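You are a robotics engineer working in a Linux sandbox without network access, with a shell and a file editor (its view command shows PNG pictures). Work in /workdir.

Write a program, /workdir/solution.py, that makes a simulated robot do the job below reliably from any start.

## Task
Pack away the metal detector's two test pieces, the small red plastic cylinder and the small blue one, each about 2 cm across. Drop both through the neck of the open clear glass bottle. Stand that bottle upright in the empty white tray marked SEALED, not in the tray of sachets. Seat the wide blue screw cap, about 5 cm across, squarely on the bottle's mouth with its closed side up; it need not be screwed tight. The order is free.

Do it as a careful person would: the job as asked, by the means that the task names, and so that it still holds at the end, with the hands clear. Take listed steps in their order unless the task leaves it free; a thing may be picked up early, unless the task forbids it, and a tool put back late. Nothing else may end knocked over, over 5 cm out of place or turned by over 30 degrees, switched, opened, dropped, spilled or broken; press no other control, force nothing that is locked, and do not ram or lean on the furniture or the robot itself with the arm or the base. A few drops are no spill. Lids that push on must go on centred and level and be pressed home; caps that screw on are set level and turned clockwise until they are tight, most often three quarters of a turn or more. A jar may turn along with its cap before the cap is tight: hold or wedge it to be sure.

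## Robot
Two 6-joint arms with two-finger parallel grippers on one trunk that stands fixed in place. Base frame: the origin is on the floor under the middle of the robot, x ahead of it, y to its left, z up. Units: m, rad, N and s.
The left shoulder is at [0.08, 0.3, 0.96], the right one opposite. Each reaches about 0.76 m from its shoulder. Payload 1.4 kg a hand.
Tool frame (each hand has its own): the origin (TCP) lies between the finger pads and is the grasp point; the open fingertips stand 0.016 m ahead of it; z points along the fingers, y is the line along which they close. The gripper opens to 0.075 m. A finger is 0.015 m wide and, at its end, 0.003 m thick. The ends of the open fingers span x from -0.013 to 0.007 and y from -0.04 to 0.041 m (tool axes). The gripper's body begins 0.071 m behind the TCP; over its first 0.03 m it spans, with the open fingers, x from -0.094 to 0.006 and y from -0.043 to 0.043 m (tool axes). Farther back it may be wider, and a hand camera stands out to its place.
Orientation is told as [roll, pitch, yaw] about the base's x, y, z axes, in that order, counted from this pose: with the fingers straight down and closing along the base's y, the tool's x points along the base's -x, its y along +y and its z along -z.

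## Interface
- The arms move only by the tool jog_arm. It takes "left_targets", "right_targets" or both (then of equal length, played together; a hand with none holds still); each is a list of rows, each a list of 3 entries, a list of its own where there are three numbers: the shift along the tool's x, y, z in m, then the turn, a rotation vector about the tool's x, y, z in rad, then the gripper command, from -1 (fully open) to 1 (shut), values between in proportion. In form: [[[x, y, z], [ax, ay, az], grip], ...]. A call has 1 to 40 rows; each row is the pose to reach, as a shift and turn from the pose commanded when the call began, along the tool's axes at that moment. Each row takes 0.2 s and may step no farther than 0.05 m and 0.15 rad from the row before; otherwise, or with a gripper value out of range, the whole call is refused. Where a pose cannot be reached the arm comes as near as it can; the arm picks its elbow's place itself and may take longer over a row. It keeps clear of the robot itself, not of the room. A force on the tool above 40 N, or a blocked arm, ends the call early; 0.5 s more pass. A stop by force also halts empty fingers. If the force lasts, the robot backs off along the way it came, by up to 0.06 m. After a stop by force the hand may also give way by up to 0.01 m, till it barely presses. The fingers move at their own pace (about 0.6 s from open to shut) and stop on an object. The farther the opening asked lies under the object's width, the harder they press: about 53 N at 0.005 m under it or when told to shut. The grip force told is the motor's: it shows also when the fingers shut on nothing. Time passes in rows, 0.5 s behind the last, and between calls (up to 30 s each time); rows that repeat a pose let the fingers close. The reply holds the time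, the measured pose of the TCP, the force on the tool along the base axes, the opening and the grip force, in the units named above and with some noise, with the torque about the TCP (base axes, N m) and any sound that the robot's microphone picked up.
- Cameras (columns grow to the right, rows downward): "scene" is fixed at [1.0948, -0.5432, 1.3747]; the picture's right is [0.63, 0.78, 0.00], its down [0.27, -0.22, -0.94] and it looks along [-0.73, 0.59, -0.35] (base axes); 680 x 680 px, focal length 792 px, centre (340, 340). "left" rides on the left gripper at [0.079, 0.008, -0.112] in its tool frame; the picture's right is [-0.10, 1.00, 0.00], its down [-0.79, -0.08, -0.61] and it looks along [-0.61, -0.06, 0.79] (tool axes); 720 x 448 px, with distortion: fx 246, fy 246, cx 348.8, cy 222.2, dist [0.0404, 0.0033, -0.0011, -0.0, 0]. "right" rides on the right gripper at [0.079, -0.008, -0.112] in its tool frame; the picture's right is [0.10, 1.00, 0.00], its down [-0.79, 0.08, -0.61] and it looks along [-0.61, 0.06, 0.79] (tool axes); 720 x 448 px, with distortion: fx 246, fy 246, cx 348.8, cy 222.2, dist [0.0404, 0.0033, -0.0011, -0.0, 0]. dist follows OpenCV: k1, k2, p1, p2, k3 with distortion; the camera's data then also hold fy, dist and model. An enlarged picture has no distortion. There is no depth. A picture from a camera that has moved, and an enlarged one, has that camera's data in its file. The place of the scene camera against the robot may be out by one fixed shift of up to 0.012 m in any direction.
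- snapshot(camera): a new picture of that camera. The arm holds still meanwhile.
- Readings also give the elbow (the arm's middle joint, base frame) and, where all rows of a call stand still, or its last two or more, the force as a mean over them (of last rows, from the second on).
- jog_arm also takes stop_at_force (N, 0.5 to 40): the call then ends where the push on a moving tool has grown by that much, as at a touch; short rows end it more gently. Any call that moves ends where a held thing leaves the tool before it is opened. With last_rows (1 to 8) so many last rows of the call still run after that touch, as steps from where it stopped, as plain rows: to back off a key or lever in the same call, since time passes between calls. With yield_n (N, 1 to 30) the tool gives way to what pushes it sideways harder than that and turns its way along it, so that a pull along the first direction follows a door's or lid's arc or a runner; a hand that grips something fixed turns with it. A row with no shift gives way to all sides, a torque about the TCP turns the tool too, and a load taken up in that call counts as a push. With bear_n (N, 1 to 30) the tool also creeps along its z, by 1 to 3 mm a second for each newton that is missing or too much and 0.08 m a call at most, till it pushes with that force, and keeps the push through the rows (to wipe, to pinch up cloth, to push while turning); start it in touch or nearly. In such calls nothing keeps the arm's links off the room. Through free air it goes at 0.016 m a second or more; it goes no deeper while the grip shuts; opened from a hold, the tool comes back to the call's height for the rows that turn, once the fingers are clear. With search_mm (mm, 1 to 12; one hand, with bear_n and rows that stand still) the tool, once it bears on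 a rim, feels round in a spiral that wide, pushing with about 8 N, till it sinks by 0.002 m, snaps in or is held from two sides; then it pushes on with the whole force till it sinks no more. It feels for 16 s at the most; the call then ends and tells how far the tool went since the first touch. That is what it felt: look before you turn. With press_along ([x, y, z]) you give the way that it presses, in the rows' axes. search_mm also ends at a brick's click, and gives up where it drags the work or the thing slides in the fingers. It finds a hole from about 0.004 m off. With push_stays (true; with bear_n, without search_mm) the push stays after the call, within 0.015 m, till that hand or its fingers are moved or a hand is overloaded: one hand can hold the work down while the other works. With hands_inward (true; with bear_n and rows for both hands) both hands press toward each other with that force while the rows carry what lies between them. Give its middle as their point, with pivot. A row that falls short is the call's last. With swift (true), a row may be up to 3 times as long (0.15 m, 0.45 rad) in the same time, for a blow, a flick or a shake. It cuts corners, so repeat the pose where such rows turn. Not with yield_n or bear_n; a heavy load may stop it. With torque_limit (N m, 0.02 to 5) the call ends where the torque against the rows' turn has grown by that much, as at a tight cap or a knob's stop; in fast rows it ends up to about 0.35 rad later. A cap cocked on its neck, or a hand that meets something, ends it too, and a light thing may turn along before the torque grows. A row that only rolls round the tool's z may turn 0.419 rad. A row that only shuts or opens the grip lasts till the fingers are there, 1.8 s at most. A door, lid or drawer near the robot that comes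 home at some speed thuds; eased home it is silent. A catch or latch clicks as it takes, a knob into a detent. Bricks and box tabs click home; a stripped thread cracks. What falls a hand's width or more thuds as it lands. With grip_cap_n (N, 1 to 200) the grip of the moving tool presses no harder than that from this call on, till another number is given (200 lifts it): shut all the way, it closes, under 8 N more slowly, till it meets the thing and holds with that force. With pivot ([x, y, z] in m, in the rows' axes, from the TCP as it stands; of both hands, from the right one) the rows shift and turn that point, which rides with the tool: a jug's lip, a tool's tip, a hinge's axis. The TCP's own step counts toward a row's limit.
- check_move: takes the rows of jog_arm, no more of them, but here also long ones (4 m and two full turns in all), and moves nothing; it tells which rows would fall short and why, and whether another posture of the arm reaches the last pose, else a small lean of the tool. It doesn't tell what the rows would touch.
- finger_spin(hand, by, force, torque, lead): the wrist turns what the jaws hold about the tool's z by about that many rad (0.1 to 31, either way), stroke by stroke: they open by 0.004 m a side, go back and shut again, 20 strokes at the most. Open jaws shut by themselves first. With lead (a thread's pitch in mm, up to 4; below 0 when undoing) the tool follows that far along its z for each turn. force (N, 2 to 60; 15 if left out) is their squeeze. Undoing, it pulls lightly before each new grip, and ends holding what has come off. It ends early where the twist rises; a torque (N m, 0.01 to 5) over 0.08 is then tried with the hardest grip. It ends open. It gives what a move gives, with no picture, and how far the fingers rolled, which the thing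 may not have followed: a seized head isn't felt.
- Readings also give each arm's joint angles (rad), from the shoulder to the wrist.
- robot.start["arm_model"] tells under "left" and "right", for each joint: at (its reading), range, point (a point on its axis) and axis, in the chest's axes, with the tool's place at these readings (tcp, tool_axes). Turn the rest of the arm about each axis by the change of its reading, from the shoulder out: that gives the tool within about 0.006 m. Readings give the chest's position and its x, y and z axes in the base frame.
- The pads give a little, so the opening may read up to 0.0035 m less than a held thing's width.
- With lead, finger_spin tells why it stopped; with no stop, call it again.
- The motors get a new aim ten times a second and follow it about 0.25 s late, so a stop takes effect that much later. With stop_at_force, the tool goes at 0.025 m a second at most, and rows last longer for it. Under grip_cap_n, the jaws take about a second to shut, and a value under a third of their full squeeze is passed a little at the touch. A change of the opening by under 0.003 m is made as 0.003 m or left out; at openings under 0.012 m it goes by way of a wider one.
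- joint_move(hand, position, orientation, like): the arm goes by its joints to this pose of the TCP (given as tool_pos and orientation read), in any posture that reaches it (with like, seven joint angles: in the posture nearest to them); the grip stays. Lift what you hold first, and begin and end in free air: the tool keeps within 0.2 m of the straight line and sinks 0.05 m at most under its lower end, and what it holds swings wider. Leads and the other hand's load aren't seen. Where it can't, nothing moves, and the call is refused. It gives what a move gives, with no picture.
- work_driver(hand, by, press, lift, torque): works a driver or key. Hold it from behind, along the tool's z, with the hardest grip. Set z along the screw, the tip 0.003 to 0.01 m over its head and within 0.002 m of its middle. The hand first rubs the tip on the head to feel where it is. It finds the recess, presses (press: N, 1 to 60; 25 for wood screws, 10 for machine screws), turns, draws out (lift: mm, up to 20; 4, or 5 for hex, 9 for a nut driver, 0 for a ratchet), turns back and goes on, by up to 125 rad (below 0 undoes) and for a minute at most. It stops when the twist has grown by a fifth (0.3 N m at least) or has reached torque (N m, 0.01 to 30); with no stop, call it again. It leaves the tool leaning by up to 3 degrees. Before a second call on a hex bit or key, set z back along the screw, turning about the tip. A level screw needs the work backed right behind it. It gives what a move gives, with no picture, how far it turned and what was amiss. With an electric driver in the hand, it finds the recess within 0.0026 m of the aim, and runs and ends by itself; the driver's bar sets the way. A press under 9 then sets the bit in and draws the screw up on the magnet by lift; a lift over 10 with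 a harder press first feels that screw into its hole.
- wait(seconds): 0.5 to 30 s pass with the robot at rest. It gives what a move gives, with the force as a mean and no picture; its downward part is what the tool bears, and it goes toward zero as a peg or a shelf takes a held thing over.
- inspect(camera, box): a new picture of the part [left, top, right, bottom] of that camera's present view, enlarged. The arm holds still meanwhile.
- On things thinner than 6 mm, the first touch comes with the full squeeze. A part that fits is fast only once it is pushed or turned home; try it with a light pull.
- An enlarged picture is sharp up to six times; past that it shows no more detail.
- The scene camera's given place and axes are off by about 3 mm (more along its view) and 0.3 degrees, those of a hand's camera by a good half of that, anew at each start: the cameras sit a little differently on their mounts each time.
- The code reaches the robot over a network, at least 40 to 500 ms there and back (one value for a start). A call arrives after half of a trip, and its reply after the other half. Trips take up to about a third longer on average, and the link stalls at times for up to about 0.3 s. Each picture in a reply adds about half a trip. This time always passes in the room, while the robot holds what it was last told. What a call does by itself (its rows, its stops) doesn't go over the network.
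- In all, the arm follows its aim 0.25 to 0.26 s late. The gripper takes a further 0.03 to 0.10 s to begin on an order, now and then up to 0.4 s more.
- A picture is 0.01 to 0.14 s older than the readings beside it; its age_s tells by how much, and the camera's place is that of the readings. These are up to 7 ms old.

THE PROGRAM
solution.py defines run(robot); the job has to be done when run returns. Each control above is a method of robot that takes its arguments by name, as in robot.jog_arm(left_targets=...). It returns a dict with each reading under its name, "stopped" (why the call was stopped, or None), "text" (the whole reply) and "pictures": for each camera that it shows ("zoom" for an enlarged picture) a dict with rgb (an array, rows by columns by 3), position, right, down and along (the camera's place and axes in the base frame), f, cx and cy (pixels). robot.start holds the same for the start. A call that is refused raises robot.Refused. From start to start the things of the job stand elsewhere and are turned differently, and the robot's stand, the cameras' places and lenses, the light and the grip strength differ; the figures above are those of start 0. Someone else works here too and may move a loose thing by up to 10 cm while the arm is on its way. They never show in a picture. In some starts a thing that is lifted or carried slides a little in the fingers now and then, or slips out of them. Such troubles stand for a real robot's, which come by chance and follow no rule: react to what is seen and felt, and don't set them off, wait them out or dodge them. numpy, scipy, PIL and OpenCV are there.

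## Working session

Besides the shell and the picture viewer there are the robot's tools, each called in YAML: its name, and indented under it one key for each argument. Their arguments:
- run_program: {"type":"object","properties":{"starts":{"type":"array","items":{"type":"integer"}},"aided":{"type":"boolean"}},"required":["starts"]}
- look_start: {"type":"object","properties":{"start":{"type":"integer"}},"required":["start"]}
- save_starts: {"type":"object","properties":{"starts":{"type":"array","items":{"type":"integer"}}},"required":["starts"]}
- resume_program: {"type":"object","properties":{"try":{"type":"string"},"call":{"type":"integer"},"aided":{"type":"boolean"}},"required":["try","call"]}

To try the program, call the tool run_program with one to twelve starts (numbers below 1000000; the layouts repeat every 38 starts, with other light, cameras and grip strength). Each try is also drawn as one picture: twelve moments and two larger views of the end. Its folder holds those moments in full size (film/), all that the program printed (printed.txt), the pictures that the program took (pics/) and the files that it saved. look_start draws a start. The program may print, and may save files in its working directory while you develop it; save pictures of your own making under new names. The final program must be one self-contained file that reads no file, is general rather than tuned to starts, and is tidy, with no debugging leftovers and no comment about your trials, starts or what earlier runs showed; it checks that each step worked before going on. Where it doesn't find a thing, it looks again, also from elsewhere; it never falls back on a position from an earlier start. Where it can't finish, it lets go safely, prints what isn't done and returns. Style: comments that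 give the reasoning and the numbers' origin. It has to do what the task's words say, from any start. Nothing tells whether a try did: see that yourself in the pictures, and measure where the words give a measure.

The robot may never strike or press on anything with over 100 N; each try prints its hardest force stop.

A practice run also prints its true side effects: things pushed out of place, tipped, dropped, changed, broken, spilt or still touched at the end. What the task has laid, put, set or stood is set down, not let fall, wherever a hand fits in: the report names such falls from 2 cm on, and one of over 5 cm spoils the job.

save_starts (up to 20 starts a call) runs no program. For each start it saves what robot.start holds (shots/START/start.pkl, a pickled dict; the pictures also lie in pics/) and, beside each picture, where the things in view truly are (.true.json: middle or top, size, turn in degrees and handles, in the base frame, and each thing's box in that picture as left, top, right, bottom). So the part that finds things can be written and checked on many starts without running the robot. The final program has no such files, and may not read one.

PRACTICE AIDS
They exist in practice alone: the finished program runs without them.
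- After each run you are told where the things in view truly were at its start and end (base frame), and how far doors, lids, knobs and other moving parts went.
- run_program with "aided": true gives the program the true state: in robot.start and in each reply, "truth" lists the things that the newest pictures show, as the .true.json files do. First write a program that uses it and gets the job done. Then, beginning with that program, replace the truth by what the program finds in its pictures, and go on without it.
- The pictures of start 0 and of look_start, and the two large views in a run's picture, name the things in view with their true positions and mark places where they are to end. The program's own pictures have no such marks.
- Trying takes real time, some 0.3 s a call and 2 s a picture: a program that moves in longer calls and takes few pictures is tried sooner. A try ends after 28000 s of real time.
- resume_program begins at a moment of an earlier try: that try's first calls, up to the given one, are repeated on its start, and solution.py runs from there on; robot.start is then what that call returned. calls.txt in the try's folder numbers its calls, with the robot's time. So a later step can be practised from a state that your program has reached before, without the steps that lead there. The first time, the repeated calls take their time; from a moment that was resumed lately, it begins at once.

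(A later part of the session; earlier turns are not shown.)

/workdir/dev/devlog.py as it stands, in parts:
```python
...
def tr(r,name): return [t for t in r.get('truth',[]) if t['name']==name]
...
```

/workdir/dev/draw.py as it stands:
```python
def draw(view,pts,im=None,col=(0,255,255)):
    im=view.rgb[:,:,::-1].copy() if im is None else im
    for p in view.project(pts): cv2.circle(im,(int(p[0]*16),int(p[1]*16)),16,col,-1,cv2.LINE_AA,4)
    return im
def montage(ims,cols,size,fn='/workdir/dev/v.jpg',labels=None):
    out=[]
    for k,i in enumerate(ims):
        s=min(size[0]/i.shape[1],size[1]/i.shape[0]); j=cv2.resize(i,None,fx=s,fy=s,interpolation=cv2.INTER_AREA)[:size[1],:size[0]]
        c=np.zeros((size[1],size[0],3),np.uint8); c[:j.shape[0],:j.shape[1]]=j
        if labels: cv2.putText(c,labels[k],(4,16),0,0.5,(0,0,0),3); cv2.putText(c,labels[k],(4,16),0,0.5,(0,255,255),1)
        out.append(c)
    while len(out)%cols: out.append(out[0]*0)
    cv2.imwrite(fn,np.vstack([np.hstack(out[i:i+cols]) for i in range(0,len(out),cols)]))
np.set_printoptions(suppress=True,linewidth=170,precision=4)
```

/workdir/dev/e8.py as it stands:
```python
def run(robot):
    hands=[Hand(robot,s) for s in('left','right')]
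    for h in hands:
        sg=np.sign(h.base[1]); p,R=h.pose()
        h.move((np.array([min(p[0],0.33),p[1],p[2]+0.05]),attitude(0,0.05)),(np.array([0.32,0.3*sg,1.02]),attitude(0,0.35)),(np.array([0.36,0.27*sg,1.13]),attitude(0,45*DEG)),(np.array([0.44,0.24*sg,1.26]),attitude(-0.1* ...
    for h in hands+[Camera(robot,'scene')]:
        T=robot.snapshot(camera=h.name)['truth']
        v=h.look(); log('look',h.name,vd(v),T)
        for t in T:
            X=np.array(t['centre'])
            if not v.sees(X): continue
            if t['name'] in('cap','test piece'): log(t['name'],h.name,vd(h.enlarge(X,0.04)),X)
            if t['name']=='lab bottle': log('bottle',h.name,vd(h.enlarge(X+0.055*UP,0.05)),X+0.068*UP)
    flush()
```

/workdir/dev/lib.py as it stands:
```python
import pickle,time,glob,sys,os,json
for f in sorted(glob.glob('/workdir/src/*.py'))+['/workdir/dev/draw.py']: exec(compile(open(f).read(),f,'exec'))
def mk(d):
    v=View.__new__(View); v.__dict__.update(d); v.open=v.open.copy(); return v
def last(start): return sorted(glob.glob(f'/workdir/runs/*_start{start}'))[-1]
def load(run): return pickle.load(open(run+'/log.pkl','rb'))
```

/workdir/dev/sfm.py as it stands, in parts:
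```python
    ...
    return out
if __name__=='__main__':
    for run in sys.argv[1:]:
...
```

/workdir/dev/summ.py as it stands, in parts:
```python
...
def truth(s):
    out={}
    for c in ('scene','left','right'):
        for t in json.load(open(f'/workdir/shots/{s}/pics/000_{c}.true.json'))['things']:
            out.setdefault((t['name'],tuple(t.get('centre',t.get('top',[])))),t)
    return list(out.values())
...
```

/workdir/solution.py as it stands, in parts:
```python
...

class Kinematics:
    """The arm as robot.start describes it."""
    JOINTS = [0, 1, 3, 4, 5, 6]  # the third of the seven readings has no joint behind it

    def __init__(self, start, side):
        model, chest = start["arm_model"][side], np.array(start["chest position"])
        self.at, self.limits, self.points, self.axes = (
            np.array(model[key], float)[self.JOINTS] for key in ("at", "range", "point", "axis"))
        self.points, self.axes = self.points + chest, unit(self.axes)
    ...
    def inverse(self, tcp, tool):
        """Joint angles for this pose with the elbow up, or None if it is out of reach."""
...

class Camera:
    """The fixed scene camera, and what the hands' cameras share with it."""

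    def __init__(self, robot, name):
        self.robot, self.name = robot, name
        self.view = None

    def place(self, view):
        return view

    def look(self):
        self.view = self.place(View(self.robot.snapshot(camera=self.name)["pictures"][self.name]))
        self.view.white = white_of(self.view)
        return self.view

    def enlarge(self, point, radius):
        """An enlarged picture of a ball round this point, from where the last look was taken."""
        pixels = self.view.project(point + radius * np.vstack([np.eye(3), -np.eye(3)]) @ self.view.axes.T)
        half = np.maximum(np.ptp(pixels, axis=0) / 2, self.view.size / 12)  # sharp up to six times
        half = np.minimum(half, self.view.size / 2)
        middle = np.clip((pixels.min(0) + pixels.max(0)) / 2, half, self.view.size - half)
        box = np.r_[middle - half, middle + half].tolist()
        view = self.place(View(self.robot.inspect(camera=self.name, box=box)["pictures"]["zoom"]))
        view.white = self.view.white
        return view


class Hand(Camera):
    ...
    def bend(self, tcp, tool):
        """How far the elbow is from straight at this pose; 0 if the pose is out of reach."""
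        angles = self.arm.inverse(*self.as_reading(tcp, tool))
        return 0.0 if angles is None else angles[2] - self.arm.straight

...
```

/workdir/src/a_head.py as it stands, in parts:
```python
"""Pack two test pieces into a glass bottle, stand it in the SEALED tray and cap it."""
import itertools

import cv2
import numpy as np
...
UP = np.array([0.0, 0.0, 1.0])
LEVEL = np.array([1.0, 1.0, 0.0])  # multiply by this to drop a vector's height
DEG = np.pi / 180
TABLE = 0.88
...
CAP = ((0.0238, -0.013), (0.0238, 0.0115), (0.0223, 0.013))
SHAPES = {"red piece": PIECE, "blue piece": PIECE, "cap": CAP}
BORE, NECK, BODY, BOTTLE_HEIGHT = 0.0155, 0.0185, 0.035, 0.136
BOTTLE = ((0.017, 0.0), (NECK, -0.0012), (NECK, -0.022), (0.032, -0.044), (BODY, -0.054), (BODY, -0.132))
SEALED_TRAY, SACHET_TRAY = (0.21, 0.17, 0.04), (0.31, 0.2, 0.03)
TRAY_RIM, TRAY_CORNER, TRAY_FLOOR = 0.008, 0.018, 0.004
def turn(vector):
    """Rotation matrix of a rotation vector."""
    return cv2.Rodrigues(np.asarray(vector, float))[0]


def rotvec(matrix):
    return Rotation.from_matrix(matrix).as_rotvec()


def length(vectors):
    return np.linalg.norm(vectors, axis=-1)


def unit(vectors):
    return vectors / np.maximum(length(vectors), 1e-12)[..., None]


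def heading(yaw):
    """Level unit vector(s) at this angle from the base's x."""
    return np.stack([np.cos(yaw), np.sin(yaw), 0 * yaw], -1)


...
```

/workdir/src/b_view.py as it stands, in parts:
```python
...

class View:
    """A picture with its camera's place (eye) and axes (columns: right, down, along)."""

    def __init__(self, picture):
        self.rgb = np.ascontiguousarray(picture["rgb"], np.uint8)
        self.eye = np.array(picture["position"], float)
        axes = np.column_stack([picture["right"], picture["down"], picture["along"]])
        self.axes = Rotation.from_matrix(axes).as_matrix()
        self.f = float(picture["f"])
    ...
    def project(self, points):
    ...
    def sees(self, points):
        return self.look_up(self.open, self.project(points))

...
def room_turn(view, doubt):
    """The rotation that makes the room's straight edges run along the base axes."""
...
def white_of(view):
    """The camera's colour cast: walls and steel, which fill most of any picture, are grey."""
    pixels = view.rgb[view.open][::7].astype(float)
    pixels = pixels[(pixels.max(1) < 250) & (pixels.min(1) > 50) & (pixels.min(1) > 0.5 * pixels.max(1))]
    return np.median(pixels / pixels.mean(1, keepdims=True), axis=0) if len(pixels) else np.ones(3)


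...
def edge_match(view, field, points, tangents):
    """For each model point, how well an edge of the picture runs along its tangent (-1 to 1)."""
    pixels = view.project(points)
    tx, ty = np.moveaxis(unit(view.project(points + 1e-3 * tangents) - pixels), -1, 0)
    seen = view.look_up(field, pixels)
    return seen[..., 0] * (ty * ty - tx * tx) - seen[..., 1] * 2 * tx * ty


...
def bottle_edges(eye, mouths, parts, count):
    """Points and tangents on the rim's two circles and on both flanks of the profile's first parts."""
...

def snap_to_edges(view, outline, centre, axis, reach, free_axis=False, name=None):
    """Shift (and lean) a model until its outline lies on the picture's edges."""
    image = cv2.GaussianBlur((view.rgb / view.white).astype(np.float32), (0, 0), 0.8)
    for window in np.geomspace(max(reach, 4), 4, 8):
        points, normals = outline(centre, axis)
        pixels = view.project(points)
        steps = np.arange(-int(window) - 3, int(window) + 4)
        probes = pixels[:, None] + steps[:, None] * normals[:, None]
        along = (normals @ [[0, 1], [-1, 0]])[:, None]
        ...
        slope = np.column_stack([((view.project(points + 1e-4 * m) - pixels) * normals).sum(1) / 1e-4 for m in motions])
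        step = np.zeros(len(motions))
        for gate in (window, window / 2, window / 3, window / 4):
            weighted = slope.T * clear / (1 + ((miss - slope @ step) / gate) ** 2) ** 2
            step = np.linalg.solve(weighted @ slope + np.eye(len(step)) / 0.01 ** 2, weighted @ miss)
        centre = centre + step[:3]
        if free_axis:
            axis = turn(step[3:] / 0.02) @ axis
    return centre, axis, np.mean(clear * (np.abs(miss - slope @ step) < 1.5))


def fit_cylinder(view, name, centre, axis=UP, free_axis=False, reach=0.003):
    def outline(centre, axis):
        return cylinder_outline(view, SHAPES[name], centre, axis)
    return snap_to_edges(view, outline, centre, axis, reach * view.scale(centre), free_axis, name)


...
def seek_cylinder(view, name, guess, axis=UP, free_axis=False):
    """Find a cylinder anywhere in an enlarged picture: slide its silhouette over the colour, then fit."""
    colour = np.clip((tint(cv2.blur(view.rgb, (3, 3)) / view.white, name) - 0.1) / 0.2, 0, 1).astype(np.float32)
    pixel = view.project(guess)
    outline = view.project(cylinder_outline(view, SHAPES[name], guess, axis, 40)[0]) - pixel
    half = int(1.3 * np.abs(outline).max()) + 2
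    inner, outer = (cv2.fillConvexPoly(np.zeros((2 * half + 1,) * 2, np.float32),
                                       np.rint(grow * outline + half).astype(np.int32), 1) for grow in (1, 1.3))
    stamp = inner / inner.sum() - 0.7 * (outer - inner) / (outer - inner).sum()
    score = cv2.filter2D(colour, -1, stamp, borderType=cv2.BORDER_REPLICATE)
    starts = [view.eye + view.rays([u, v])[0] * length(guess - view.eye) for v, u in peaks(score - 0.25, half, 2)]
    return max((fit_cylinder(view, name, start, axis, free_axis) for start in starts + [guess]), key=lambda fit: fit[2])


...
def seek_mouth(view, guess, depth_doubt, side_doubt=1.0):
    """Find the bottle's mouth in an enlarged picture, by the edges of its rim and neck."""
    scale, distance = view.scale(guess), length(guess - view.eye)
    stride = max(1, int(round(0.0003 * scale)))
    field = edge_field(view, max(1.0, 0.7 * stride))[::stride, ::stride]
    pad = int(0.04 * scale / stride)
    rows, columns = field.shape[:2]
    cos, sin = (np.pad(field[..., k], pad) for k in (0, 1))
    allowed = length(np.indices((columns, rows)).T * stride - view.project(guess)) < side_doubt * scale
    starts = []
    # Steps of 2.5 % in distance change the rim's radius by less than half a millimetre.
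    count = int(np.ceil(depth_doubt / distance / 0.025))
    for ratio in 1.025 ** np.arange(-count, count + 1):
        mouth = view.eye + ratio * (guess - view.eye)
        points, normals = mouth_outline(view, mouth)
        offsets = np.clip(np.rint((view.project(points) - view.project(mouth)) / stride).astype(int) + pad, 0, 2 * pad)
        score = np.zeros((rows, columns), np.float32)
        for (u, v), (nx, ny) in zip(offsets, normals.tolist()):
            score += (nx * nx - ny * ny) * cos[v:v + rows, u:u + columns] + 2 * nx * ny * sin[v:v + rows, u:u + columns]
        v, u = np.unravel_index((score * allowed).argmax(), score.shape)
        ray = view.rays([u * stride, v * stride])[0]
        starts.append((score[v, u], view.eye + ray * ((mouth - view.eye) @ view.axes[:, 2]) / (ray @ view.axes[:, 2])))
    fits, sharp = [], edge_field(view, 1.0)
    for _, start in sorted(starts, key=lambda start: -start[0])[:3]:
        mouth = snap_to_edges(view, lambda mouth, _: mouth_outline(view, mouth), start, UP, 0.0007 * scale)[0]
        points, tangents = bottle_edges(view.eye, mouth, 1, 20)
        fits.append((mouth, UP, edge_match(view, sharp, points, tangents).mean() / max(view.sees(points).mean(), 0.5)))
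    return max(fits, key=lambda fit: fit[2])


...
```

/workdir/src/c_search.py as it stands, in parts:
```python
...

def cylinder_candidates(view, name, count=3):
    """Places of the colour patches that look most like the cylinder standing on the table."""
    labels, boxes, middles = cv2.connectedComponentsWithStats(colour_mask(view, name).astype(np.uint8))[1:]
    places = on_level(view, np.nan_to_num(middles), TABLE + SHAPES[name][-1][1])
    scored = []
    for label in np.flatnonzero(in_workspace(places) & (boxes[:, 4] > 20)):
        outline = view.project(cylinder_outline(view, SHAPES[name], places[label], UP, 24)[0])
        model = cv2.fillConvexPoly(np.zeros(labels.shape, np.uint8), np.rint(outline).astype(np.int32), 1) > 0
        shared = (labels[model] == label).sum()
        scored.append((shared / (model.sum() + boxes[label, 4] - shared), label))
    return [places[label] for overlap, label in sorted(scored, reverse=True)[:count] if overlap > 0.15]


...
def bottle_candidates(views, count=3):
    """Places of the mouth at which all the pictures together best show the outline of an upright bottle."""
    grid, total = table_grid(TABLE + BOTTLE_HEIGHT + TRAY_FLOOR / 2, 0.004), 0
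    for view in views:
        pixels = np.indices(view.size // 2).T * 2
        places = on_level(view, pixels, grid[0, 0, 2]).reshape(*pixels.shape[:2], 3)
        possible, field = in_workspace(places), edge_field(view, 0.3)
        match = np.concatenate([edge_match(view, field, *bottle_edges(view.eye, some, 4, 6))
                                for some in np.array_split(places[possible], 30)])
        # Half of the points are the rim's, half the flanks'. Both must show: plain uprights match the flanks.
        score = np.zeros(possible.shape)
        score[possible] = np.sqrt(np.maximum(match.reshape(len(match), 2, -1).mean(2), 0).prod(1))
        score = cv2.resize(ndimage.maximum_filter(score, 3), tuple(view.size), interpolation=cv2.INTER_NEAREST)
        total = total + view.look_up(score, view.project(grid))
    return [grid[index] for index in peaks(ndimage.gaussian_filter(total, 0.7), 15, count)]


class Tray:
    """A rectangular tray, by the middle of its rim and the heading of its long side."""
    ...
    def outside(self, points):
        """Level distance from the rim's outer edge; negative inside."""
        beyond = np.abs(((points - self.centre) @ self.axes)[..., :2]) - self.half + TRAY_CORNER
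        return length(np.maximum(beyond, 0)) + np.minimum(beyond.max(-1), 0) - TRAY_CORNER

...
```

```bash
cd /workdir && cp src/d_arm.py dev/old_arm.py && python3 - <<'E'
s=open('src/b_view.py').read()
s=s.replace('''        points, tangents = bottle_edges(view.eye, mouth, 1, 20)
        fits.append((mouth, UP, edge_match(view, sharp, points, tangents).mean() / max(view.sees(points).mean(), 0.5)))
    return max(fits, key=lambda fit: fit[2])
''','''        points, tangents = bottle_edges(view.eye, mouth, 4, 20)
        shown = np.maximum(view.sees(points).reshape(2, -1).mean(1), [0.4, 0.25])
        fits.append(Fit(mouth, UP, bottle_match(view, sharp, points, tangents) / np.sqrt(shown.prod())))
    return best_of(fits)
''')
s=s.replace('''def snap_to_edges(''','''def bottle_match(view, field, points, tangents):
    """Half of a whole bottle's points are the rim's, half the flanks'. Both must show: any upright fits a flank."""
    match = edge_match(view, field, points, tangents)
    return np.sqrt(np.maximum(match.reshape(*match.shape[:-1], 2, -1).mean(-1), 0).prod(-1))


def snap_to_edges(''')
s=s.replace("    return centre, axis, np.mean(clear * (np.abs(miss - slope @ step) < 1.5))","    return Fit(centre, axis, np.mean(clear * (np.abs(miss - slope @ step) < 1.5)))")
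s=s.replace("return max((fit_cylinder(view, name, start, axis, free_axis) for start in starts + [guess]), key=lambda fit: fit[2])","return best_of(fit_cylinder(view, name, start, axis, free_axis) for start in starts + [guess])")
s=s.replace('''class View:''','''Fit = namedtuple("Fit", "centre axis quality")  # quality: the share of the outline that the picture bears out


def best_of(fits):
    return max(fits, key=lambda fit: fit.quality)


class View:''')
open('src/b_view.py','w').write(s)
s=open('src/c_search.py').read()
a=s.index("        match = np.concatenate"); b=s.index("        score = cv2.resize")
s=s[:a]+'''        score = np.zeros(possible.shape)
        score[possible] = np.concatenate([bottle_match(view, field, *bottle_edges(view.eye, some, 4, 6))
                                          for some in np.array_split(places[possible], 30)])
'''+s[b:]
s=s.replace("def cylinder_candidates(view, name, count=3):","def cylinder_candidates(view, name, height, count=2):").replace("TABLE + SHAPES[name][-1][1])","height)").replace("the cylinder standing on the table","the cylinder with its middle at this height")
open('src/c_search.py','w').write(s)
s=open('src/a_head.py').read()
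s=s.replace("import itertools\n","import itertools\nfrom collections import namedtuple\n")
open('src/a_head.py','w').write(s)
E
cat > src/d_arm.py <<'E'


# ---------------------------------------------------------------- cameras and arms

FINGERS_DOWN = np.diag([-1.0, 1.0, -1.0])  # tool axes at orientation zero
WIDEST = 0.075


class Setback(Exception):
    """A step did not work; the job looks afresh and tries again."""


def attitude(yaw, tilt, roll=0.0):
    """Tool axes with the fingers tilted from straight down toward the heading yaw."""
    return turn([0, 0, yaw]) @ turn([0, -tilt, 0]) @ FINGERS_DOWN @ turn([0, 0, roll])


def between(start, end, step, turn_step=0.13):
    """Poses on the straight way from one pose to another, without the first."""
    shift, spin = end[0] - start[0], rotvec(end[1] @ start[1].T)
    count = int(max(1, np.ceil(length(shift) / step), np.ceil(length(spin) / turn_step)))
    return [(start[0] + shift * k / count, turn(spin * k / count) @ start[1]) for k in range(1, count + 1)]


def finger_corners(opening, side):
    """A finger is a pyramid, from its thin tip to a root 25 mm thick (tool axes)."""
    corners = np.array([[0.006, 0, 0.016], [0.002, 0.003, 0.016], [0.007, 0, -0.063],
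                        [0.007, 0.025, -0.063], [-0.02, 0.025, -0.063], [-0.065, 0, -0.063]])
    return (corners + [0, opening / 2, 0]) * [1, side, 1]


class Camera:
    """The fixed scene camera, and what the hands' cameras share with it."""

    def __init__(self, robot, name):
        self.robot, self.name = robot, name
        self.shift = np.zeros(3)  # true place less the place told
        self.view = None

    def place(self, view):
        view.eye = view.eye + self.shift
        return view

    def correct(self, shift):
        self.shift, self.view.eye = self.shift + shift, self.view.eye + shift

    def look(self):
        self.view = self.place(View(self.robot.snapshot(camera=self.name)["pictures"][self.name]))
        self.view.white = white_of(self.view)
        return self.view

    def enlarge(self, point, radius):
        """An enlarged picture of a ball round this point, from where the last look was taken."""
        pixels = self.view.project(point + radius * np.vstack([np.eye(3), -np.eye(3)]) @ self.view.axes.T)
        half = np.maximum(np.ptp(pixels, axis=0) / 2, self.view.size / 12)  # sharp up to six times
        half = np.minimum(half, self.view.size / 2)
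        middle = np.clip((pixels.min(0) + pixels.max(0)) / 2, half, self.view.size - half)
        box = np.r_[middle - half, middle + half].tolist()
        view = self.place(View(self.robot.inspect(camera=self.name, box=box)["pictures"]["zoom"]))
        view.white = self.view.white
        return view


class Hand(Camera):
    """One arm with its gripper and camera. Poses given to it are true ones, not the motors' readings."""

    def __init__(self, robot, side):
        super().__init__(robot, side)
        model = robot.start["arm_model"][side]
        points = np.array(model["point"])
        self.base, self.shoulder, _, elbow, wrist = points[:5] + robot.start["chest position"]
        self.stretch = length(elbow - self.shoulder) + length(wrist - elbow)
        wrist, swivel = (points[4:6] - model["tcp"]) @ np.transpose(model["tool_axes"])
        self.swivel, self.palm = np.r_[wrist[:2], swivel[2]], swivel[2] - wrist[2]  # where the last two axes cross
        self.reply = robot.start
        self.aim = self.reading()  # the pose last commanded, which rows count from
        self.gap = WIDEST  # the opening last commanded
        self.twist, self.doubt = np.eye(3), 5 * DEG  # true tool axes against the read ones

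    def value(self, key):
        return np.array(self.reply[f"{self.name}_{key}"], float)

    def reading(self):
        return self.value("tool_pos"), Rotation.from_euler("xyz", self.value("orientation")).as_matrix() @ FINGERS_DOWN

    def pose(self):
        tcp, tool = self.reading()
        return tcp + self.shift, tool @ self.twist

    def as_reading(self, tcp, tool):
        return tcp - self.shift, tool @ self.twist.T

    def bearing(self, point):
        return np.arctan2(point[1] - self.base[1], point[0] - self.base[0])

    def skeleton(self, tcp, tool):
        """Shoulder and wrist at a read pose. Both lie in the upright plane through the base and the swivel."""
        swivel = tcp + tool @ self.swivel
        out = unit((swivel - self.base) * LEVEL)
        shoulder = self.base * LEVEL + out * length((self.shoulder - self.base) * LEVEL) + self.shoulder * UP
        return shoulder, swivel - self.palm * unit((tool[:, 2] @ out) * out + tool[:, 2] * UP)

    def excess(self, tcp, tool, slack=0.0):
        """How far, and which way, a read pose lies beyond the reach at its height; negative within reach."""
        shoulder, wrist = self.skeleton(tcp, tool)
        span = wrist - shoulder
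        reach = np.sqrt(max((self.stretch - slack) ** 2 - span[2] ** 2, 0))
        return length(span * LEVEL) - reach, unit(span * LEVEL)

    def within_reach(self, tcp, tool, slack):
        excess, out = self.excess(tcp, tool, slack)
        return tcp - max(excess, 0) * out, tool

    def nearest(self, tcp, tool, slack=0.008):
        """A true pose, drawn toward the shoulder until the elbow keeps some bend."""
        return self.within_reach(*self.as_reading(tcp, tool), slack)[0] + self.shift, tool

    def place(self, view):
        """Put a picture's camera where it truly is, and mask the gripper."""
        (read_tcp, read_tool), (tcp, tool) = self.reading(), self.pose()
        view.eye, view.axes = tcp + tool @ read_tool.T @ (view.eye - read_tcp), tool @ read_tool.T @ view.axes
        body = np.array(list(itertools.product((0.007, -0.09), (-0.065, 0.065), (-0.06, -0.13))))
        hidden = np.zeros(view.open.shape, np.uint8)
        for corners in [body] + [finger_corners(self.value("opening"), side) for side in (-1, 1)]:
            cv2.fillConvexPoly(hidden, cv2.convexHull(view.project(tcp + corners @ tool.T).astype(np.int32)), 1)
        view.open = hidden == 0
        return view

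    def look(self):
        """Take a picture, and learn from the room's edges in it how the hand is truly turned."""
        view = super().look()
        tcp, tool = self.pose()
        correction = room_turn(view, self.doubt)
        self.twist, self.doubt = self.twist @ tool.T @ correction @ tool, 0.7 * DEG
        view.eye, view.axes = tcp + correction @ (view.eye - tcp), correction @ view.axes
        return view

    def play(self, aims, **options):
        """Command a series of read poses. None is asked beyond the reach: the robot would change its own aim."""
        grip = 1 - 2 * self.gap / WIDEST
        poses = [self.aim]
        for aim in aims:
            poses += between(poses[-1], self.within_reach(*aim, 0.0005), 0.045, 0.14)
        for first in range(1, len(poses), 40):
            batch = poses[first:first + 40]
            origin, axes = self.aim
            rows = [[((tcp - origin) @ axes).tolist(), rotvec(axes.T @ tool).tolist(), grip] for tcp, tool in batch]
            self.reply = self.robot.jog_arm(**{f"{self.name}_targets": rows}, **options)
            self.aim = batch[-1]
            self.doubt = min(5 * DEG, self.doubt + 0.03 * length(rows[-1][1]))  # the twist changes with the posture
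            if self.reply["stopped"] or "out of reach" in self.reply["text"]:
                self.aim = self.reading()
                raise Setback(f"the {self.name} arm stopped: {self.reply['stopped'] or 'out of reach'}")

    def move(self, *poses, step=0.03):
        aims = [self.aim]
        for pose in poses:
            aims += between(aims[-1], self.as_reading(*pose), step)
        self.play(aims[1:])

    def settle(self, tcp, tool, across=0.001, height=0.003, step=0.01):
        """Go to a pose and work off what the joints' friction leaves; they stick most in height."""
        goal, goal_tool = self.within_reach(*self.as_reading(tcp, tool), 0.001)
        if length(goal - self.reading()[0]) > 0.008:
            self.play(between(self.aim, (goal, goal_tool), step))
        for _ in range(8):
            place, axes = self.reading()
            miss = goal - place
            if length(miss[:2]) < across and abs(miss[2]) < height:
                break
            lead = np.clip(self.aim[0] + 0.7 * miss - goal, -0.015, 0.015)
            spin = np.clip(rotvec(self.aim[1] @ goal_tool.T) + 0.4 * rotvec(goal_tool @ axes.T), -0.03, 0.03)
            self.play(between(self.aim, (goal + lead, turn(spin) @ goal_tool), step))

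    def set_gap(self, gap, **options):
        """Open or shut the fingers; returns the opening that they reach."""
        self.gap = gap
        self.play([self.aim] * 3, **options)
        return self.value("opening")
E
cat > src/e_plan.py <<'E'


# ---------------------------------------------------------------- choosing hand and grip

# How each thing is taken. rise: the TCP over the thing's place (a cylinder's middle, the bottle's mouth), which
# keeps the fingertips 3 mm off the table or off the bottle's shoulder; gap: the opening on the way in; force: N.
Grip = namedtuple("Grip", "rise width gap force tilts best_tilt")
LOW_TILTS = np.array([20, 28, 35, 42, 47, 51, 54, 57, 59]) * DEG
PIECE_GRIP = Grip(0.008, 0.024, 0.046, 20, LOW_TILTS, 42 * DEG)
GRIPS = {"red piece": PIECE_GRIP, "blue piece": PIECE_GRIP,
         "cap": Grip(0.007, 0.0476, 0.064, 30, LOW_TILTS, 42 * DEG),
         "bottle": Grip(-0.009, 2 * NECK, 0.066, 40, np.arange(48, 91, 6) * DEG, 58 * DEG)}
TRAVEL = TABLE + 0.2  # a TCP at this height takes the hand over the bottle, and the bottle over the trays

Transfer = namedtuple("Transfer", "cost hand tilt pick_yaw goal goal_yaw")


def hand_balls(gap):
    """The hand as balls (x, y, z, radius in tool axes): fingers' edges, body, and the camera on its stick."""
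    balls = []
    for side in (-1, 1):
        corners = finger_corners(gap, side)
        balls += [np.linspace(np.r_[corners[tip], 0], np.r_[corners[root], 0], 9)
                  for tip, root in ((0, 2), (1, 3), (1, 4))]
    balls.append(list(itertools.product((-0.015, -0.045, -0.075), (-0.025, 0, 0.025),
                                        np.arange(-0.085, -0.22, -0.03), [0.024])))
    balls.append(np.linspace([0.01, 0, -0.15, 0.015], [0.079, 0, -0.116, 0.02], 5))
    return np.vstack(balls)


def way_in(hand, tcp, yaw, tilt):
    """Poses to a grip: from travel height, by the place that it is looked at from, and down between the fingers."""
    tool, back = attitude(yaw, tilt), -heading(yaw)
    # High up, the wrist does not bend down beyond 42 degrees; beyond 65 the camera no longer sees down to the thing.
    over = hand.nearest(tcp * LEVEL + 0.03 * back + max(TRAVEL, tcp[2] + 0.075) * UP,
                        attitude(yaw, np.clip(tilt, 42 * DEG, 65 * DEG)))
    look = hand.nearest(tcp + 0.03 * back + 0.075 * UP, attitude(yaw, min(tilt, 65 * DEG)))
    return [over, look, hand.nearest(tcp + 0.012 * back + 0.03 * UP, tool, 0.003), (tcp, tool)]


class Layout:
    """Where things stand, and what follows from it for the hands."""

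    def __init__(self, hands, places, sealed_tray, sachet_tray):
        self.hands, self.places = hands, places
        self.sealed_tray, self.trays = sealed_tray, [tray for tray in (sealed_tray, sachet_tray) if tray]

    def bottle_in_tray(self):
        return self.sealed_tray.outside(self.places["bottle"]) < -BODY

    def clearance(self, points, but):
        """Distance from each point to the nearest tray wall or thing."""
        height = points[:, 2]
        gaps = [(np.abs(tray.outside(points) + TRAY_RIM / 2) - TRAY_RIM / 2, height - tray.centre[2])
                for tray in self.trays]
        for name, place in self.places.items():
            if name != but:
                radii, levels = np.transpose(BOTTLE[::-1] if name == "bottle" else SHAPES[name])
                gaps.append((length((points - place) * LEVEL) - np.interp(height - place[2], levels, radii),
                             height - place[2] - levels[-1]))
        gaps = np.moveaxis(gaps, 1, -1)
        return (length(np.maximum(gaps, 0)) + np.minimum(gaps.max(-1), 0)).min(0)

    def pose_cost(self, hand, name, tcp, yaw, tilt):
        """The risk of a grip: it grows as the room round the hand falls below 20 mm, or the spare reach below 20."""
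        excess = hand.excess(*hand.as_reading(tcp, attitude(yaw, tilt)))[0]
        if excess > 0.005:  # the pads reach that far beyond the TCP
            return np.inf
        balls, poses = hand_balls(GRIPS[name].gap), way_in(hand, tcp, yaw, tilt)
        swept = []
        for place, tool in poses + [((a[0] + b[0]) / 2, b[1]) for a, b in zip(poses, poses[1:])]:
            forearm = np.linspace(*hand.skeleton(place, tool), 12)[6:]  # the elbow only ever lifts it off this line
            swept += [np.c_[place + balls[:, :3] @ tool.T, balls[:, 3]], np.c_[forearm, np.full(6, 0.035)]]
        swept = np.vstack(swept)
        room = (self.clearance(swept[:, :3], name) - swept[:, 3]).min()
        if room < -0.004:
            return np.inf
        return (3 * max(1 - room / 0.02, 0) ** 3 + max(1 + excess / 0.02, 0) ** 3
                + 0.5 * (yaw - hand.bearing(tcp)) ** 2)

    def options(self, hand, name, place):
        """For each tilt, the least cost of holding the thing at this place, and the yaw that has it."""
        grip = GRIPS[name]
        rows = []
        for tilt in grip.tilts:
            best = (np.inf, 0.0)
            for swerve in sorted(np.arange(-60, 61, 10) * DEG, key=abs):
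                if 0.5 * swerve ** 2 < best[0]:
                    yaw = hand.bearing(place) + swerve
                    best = min(best, (self.pose_cost(hand, name, place + grip.rise * UP, yaw, tilt), yaw))
            rows.append(best)
        return rows

    def transfer(self, name, source, goals):
        """The best way for one hand to take a thing to one of the goals (place, cost). The tilt stays the same
        throughout, so that the thing stays upright."""
        grip, best = GRIPS[name], Transfer(np.inf, *[None] * 5)
        for hand in self.hands:
            picks = self.options(hand, name, source)
            for goal, goal_cost in sorted(goals, key=lambda goal: goal[1]):
                if min(picks)[0] + goal_cost >= best.cost:
                    break
                for tilt, pick, drop in zip(grip.tilts, picks, self.options(hand, name, goal)):
                    steep = max(tilt - grip.best_tilt, 0) / (grip.tilts[-1] - grip.best_tilt)
                    cost = pick[0] + drop[0] + goal_cost + (tilt - grip.best_tilt) ** 2 + steep ** 3
                    if cost < best.cost:
                        best = Transfer(cost, hand, tilt, pick[1], goal, drop[1])
        return best

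    def tray_spots(self):
        """Places for the mouth in the tray: near its middle, but where a hand can easily get over the bottle."""
        tray, spots = self.sealed_tray, []
        play = tray.half - TRAY_RIM - BODY - 0.016  # leaves 16 mm to the wall for the errors of camera and arm
        for share in itertools.product((-1, -0.5, 0, 0.5, 1), (-1, 0, 1)):
            offset = tray.axes[:, :2] @ (share * play)
            mouth = (tray.centre + offset) * LEVEL + (TABLE + TRAY_FLOOR + BOTTLE_HEIGHT) * UP
            excess = min(hand.excess(mouth + 0.03 * UP, attitude(hand.bearing(mouth), 45 * DEG))[0]
                         for hand in self.hands)
            spots.append((mouth, 0.3 * np.square(share).sum() + 25 * max(excess + 0.02, 0)))
        return spots

    def free_spots(self, name, count=12):
        """The roomiest places for handing a thing over: between the arms, and among the job's own things, where
        there is sure to be table."""
        nearest = min([place[0] for place in self.places.values()] + [tray.centre[0] - 0.04 for tray in self.trays])
        floor = np.array(list(itertools.product(nearest + np.arange(0, 0.17, 0.02), np.arange(-0.15, 0.2, 0.025),
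                                                [TABLE])))
        radius, height = (BODY, BOTTLE_HEIGHT) if name == "bottle" else np.max(SHAPES[name], 0)
        room = np.min([self.clearance(floor, name)] + [tray.outside(floor) for tray in self.trays], 0) - radius
        costs = 2 * np.maximum(1 - room / 0.06, 0) ** 2 + 5 * np.hypot(floor[:, 0], np.abs(floor[:, 1]) + 0.3)
        order = [index for index in np.argsort(costs) if room[index] > 0.015][:count]
        return [(floor[index] + height * UP, costs[index] - costs.min()) for index in order]

    def plan(self, name):
        """The next transfer for a thing, and whether it goes all the way or to a place for the other hand."""
        source = self.places[name]
        if name == "bottle":
            goals = self.tray_spots()
        else:
            goals = [(self.places["bottle"] + (SHAPES[name][-1][1] + 0.008) * UP, 0)]
        best = direct = self.transfer(name, source, goals)
        handover = 1.5  # a second grip is about as risky as one with 4 mm of room
        for spot, cost in self.free_spots(name):
            if handover + cost < best.cost:
                first = self.transfer(name, source, [(spot, handover + cost)])
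                if first.cost < best.cost:
                    first = first._replace(cost=first.cost + self.transfer(name, spot, goals).cost)
                    best = first if first.cost < best.cost else best
        return best, best is direct
E
cat > dev/plantest.py <<'E'
exec(open('/workdir/dev/lib.py').read())
sys.path.insert(0,'dev'); from summ import truth
s_=open('dev/old_arm.py').read(); exec(s_[s_.index('class Kinematics'):s_.index('class Camera')])
class R: pass
r=R(); r.start=pickle.load(open('shots/0/start.pkl','rb'))
hands=[Hand(r,s) for s in('left','right')]; K={h:Kinematics(r.start,h.name) for h in hands}
def layout(s):
    T=truth(s); P={}; names=['red piece','blue piece']; tr={}
    for t in T:
        c=np.array(t['centre']) if 'centre' in t else 0
        if t['name']=='test piece': P[names.pop()]=c
        if t['name']=='cap': P['cap']=c
        if t['name']=='lab bottle': P['bottle']=c+.068*UP
        if t['name']=='tray':
            size=SEALED_TRAY if t['size'][0]<.25 else SACHET_TRAY; tr[size]=Tray(size,c+size[2]/2*UP,t['yaw']*DEG)
    return Layout(hands,P,tr.get(SEALED_TRAY),tr.get(SACHET_TRAY))
if __name__=='__main__':
 for s in range(20):
    L=layout(s); o=[]; t0=time.time()
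    for k in range(9):
        names=['bottle'] if not L.bottle_in_tray() else [n for n in L.places if 'piece' in n] or [n for n in L.places if n=='cap']
        if not names: break
        (t,final),n=min(((L.plan(n),n) for n in names),key=lambda x:x[0][0].cost)
        if t.hand is None: o.append(n+' FAIL'); break
        src=L.places[n]; h=t.hand; g=GRIPS[n]
        W=way_in(h,src+g.rise*UP,t.pick_yaw,t.tilt); sg=np.sign(h.base[1]); lk=(np.array([.44,.22*sg,1.26]),attitude(-.1*sg,52*DEG,1.8*sg))
        W2=way_in(h,t.goal+g.rise*UP,t.goal_yaw,t.tilt)
        bad=sum(K[h].inverse(*h.nearest(*p,0.002)) is None for p in W+W2+between(lk,W[0],.03)+between(lk,W2[0],.03))
        o.append('%s%s %s t%d y%d,%d c%.1f%s'%(n[:3],'' if final else '*',h.name[0],round(t.tilt/DEG),round((t.pick_yaw-h.bearing(src))/DEG),round((t.goal_yaw-h.bearing(t.goal))/DEG),t.cost,' BAD%d'%bad if bad else ''))
        if final and n!='bottle': del L.places[n]
        else: L.places[n]=t.goal
    print(s,' | '.join(o),'%.1fs'%(time.time()-t0))
E
python3 dev/plantest.py
```

```text
0 bot l t60 y0,0 c0.0 | blu r t47 y0,0 c0.1 | red l t54 y0,0 c0.5 | cap r t51 y0,0 c0.4 0.5s
1 bot l t66 y0,0 c0.0 | red r t47 y0,0 c0.1 | blu r t47 y-20,0 c0.2 | cap l t54 y0,0 c0.4 0.4s
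2 bot l t60 y0,0 c0.0 | blu r t47 y0,0 c0.1 | red r t47 y0,0 c0.1 | cap r t47 y0,0 c0.0 0.4s
3 bot l t66 y0,0 c0.1 | red r t47 y0,0 c0.1 | blu r t51 y-40,0 c0.7 | cap r t51 y0,0 c0.2 0.4s
4 bot l t72 y0,0 c0.7 | blu r t47 y0,0 c0.1 | red r t54 y0,0 c0.5 | cap* l t42 y0,0 c1.5 | cap r t42 y0,0 c0.0 0.5s
5 bot l t66 y0,0 c0.1 | blu r t47 y0,0 c0.1 | red r t51 y0,0 c0.2 | cap* l t28 y60,0 c2.5 BAD4 | cap r t42 y0,0 c0.0 1.9s
6 bot l t66 y0,0 c0.1 | blu r t47 y0,0 c0.1 | red r t47 y0,0 c0.1 | cap r t47 y0,0 c0.0 0.4s
7 bot l t60 y0,0 c0.0 | red r t47 y0,0 c0.1 | blu r t42 y-30,0 c0.4 | cap r t47 y0,0 c0.0 0.5s
8 bot r t60 y0,0 c0.0 | red r t47 y10,0 c0.2 | blu r t35 y10,0 c2.3 | cap r t47 y0,0 c0.0 2.4s
9 bot l t72 y0,0 c0.3 | blu l t54 y0,0 c0.4 | red l t51 y-10,0 c0.6 | cap l t54 y20,0 c0.5 0.4s
10 bot l t78 y0,0 c0.4 | blu r t47 y0,0 c0.1 | red r t51 y0,0 c0.2 | cap r t57 y0,0 c0.8 0.6s
11 bot l t66 y0,0 c0.4 | red r t47 y0,0 c0.1 | blu r t57 y0,0 c1.1 | cap* l t42 y0,0 c1.7 | cap r t47 y0,0 c0.0 0.7s
12 bot* l t66 y0,0 c2.6 | bot r t60 y0,0 c1.0 | red r t47 y0,0 c0.1 | blu r t59 y0,0 c1.2 | cap* l t47 y0,0 c1.7 | cap r t51 y0,0 c0.2 2.2s
13 bot l t84 y0,0 c1.4 | red r t57 y0,0 c0.8 | blu r t59 y0,0 c1.5 | cap* l t42 y0,0 c1.5 | cap r t47 y0,0 c0.0 0.4s
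14 bot r t78 y0,0 c0.4 | blu r t47 y0,0 c0.1 | red r t47 y0,0 c0.1 | cap r t42 y0,0 c0.0 0.5s
15 bot r t72 y0,0 c0.2 | blu r t47 y-10,0 c0.1 | red r t47 y20,0 c0.4 | cap r t51 y0,0 c0.2 0.5s
16 bot r t78 y0,0 c0.6 | blu r t47 y0,0 c0.1 | red r t54 y0,0 c0.6 | cap r t54 y0,0 c0.6 0.5s
17 bot l t66 y0,0 c0.0 | red r t47 y0,0 c0.1 | blu r t47 y-20,0 c0.2 | cap r t51 y0,0 c0.3 0.4s
18 bot r t60 y0,0 c0.0 | red r t47 y0,0 c0.1 | blu r t47 y-30,0 c0.3 | cap r t42 y0,0 c0.0 0.5s
19 bot l t72 y0,0 c1.6 | red* l t42 y0,0 c1.7 | red r t51 y0,0 c0.2 | blu* l t59 y0,0 c5.5 | blu r t57 y0,0 c1.1 | cap* l t42 y0,0 c2.9 | cap r t59 y-10,0 c1.2 3.6s
```

```bash
cd /workdir && cat > /tmp/a.py <<'E'
__name__='x'
exec(open('/workdir/dev/plantest.py').read())
L=layout(5); h=hands[0]; tcp=L.places['cap']+.007*UP
for gap in(.06,.056):
  for t in(28,35,45,54):
    o=[]
    for y in range(-60,61,15):
        b=hand_balls(gap); T=attitude(h.bearing(tcp)+y*DEG,t*DEG); o.append((L.clearance(tcp+b[:,:3]@T.T,'cap')-b[:,3]).min())
    print(gap,t,(np.array(o)*1e3).round())
print([(s,round(float(layout(s).trays[-1].outside(layout(s).places['cap'])),3)) for s in range(20)])
E
python3 /tmp/a.py
```

```text
0.06 28 [ 9.  1.  0. -3. -4. -3. -0.  5. 11.]
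0.06 35 [ 7.  0. -1. -3. -4. -3. -0.  5. 10.]
0.06 45 [-4. -1. -2. -3. -4. -3.  0.  3.  8.]
0.06 54 [-20.  -2.  -2.  -3.  -4.  -3.   0.   2.   6.]
0.056 28 [ 9.  2.  0. -1. -2. -1.  1.  6. 13.]
0.056 35 [ 7.  1. -1. -1. -2. -1.  2.  6. 11.]
0.056 45 [-4.  0. -3. -2. -3. -1.  2.  5.  9.]
0.056 54 [-20.  -1.  -3.  -2.  -3.  -1.   2.   4.   8.]
[(0, 0.071), (1, 0.145), (2, 0.226), (3, 0.076), (4, 0.083), (5, 0.035), (6, 0.145), (7, 0.145), (8, 0.145), (9, 0.054), (10, 0.094), (11, 0.08), (12, 0.213), (13, 0.089), (14, 0.206), (15, 0.145), (16, 0.145), (17, 0.175), (18, 0.22), (19, 0.078)]
```

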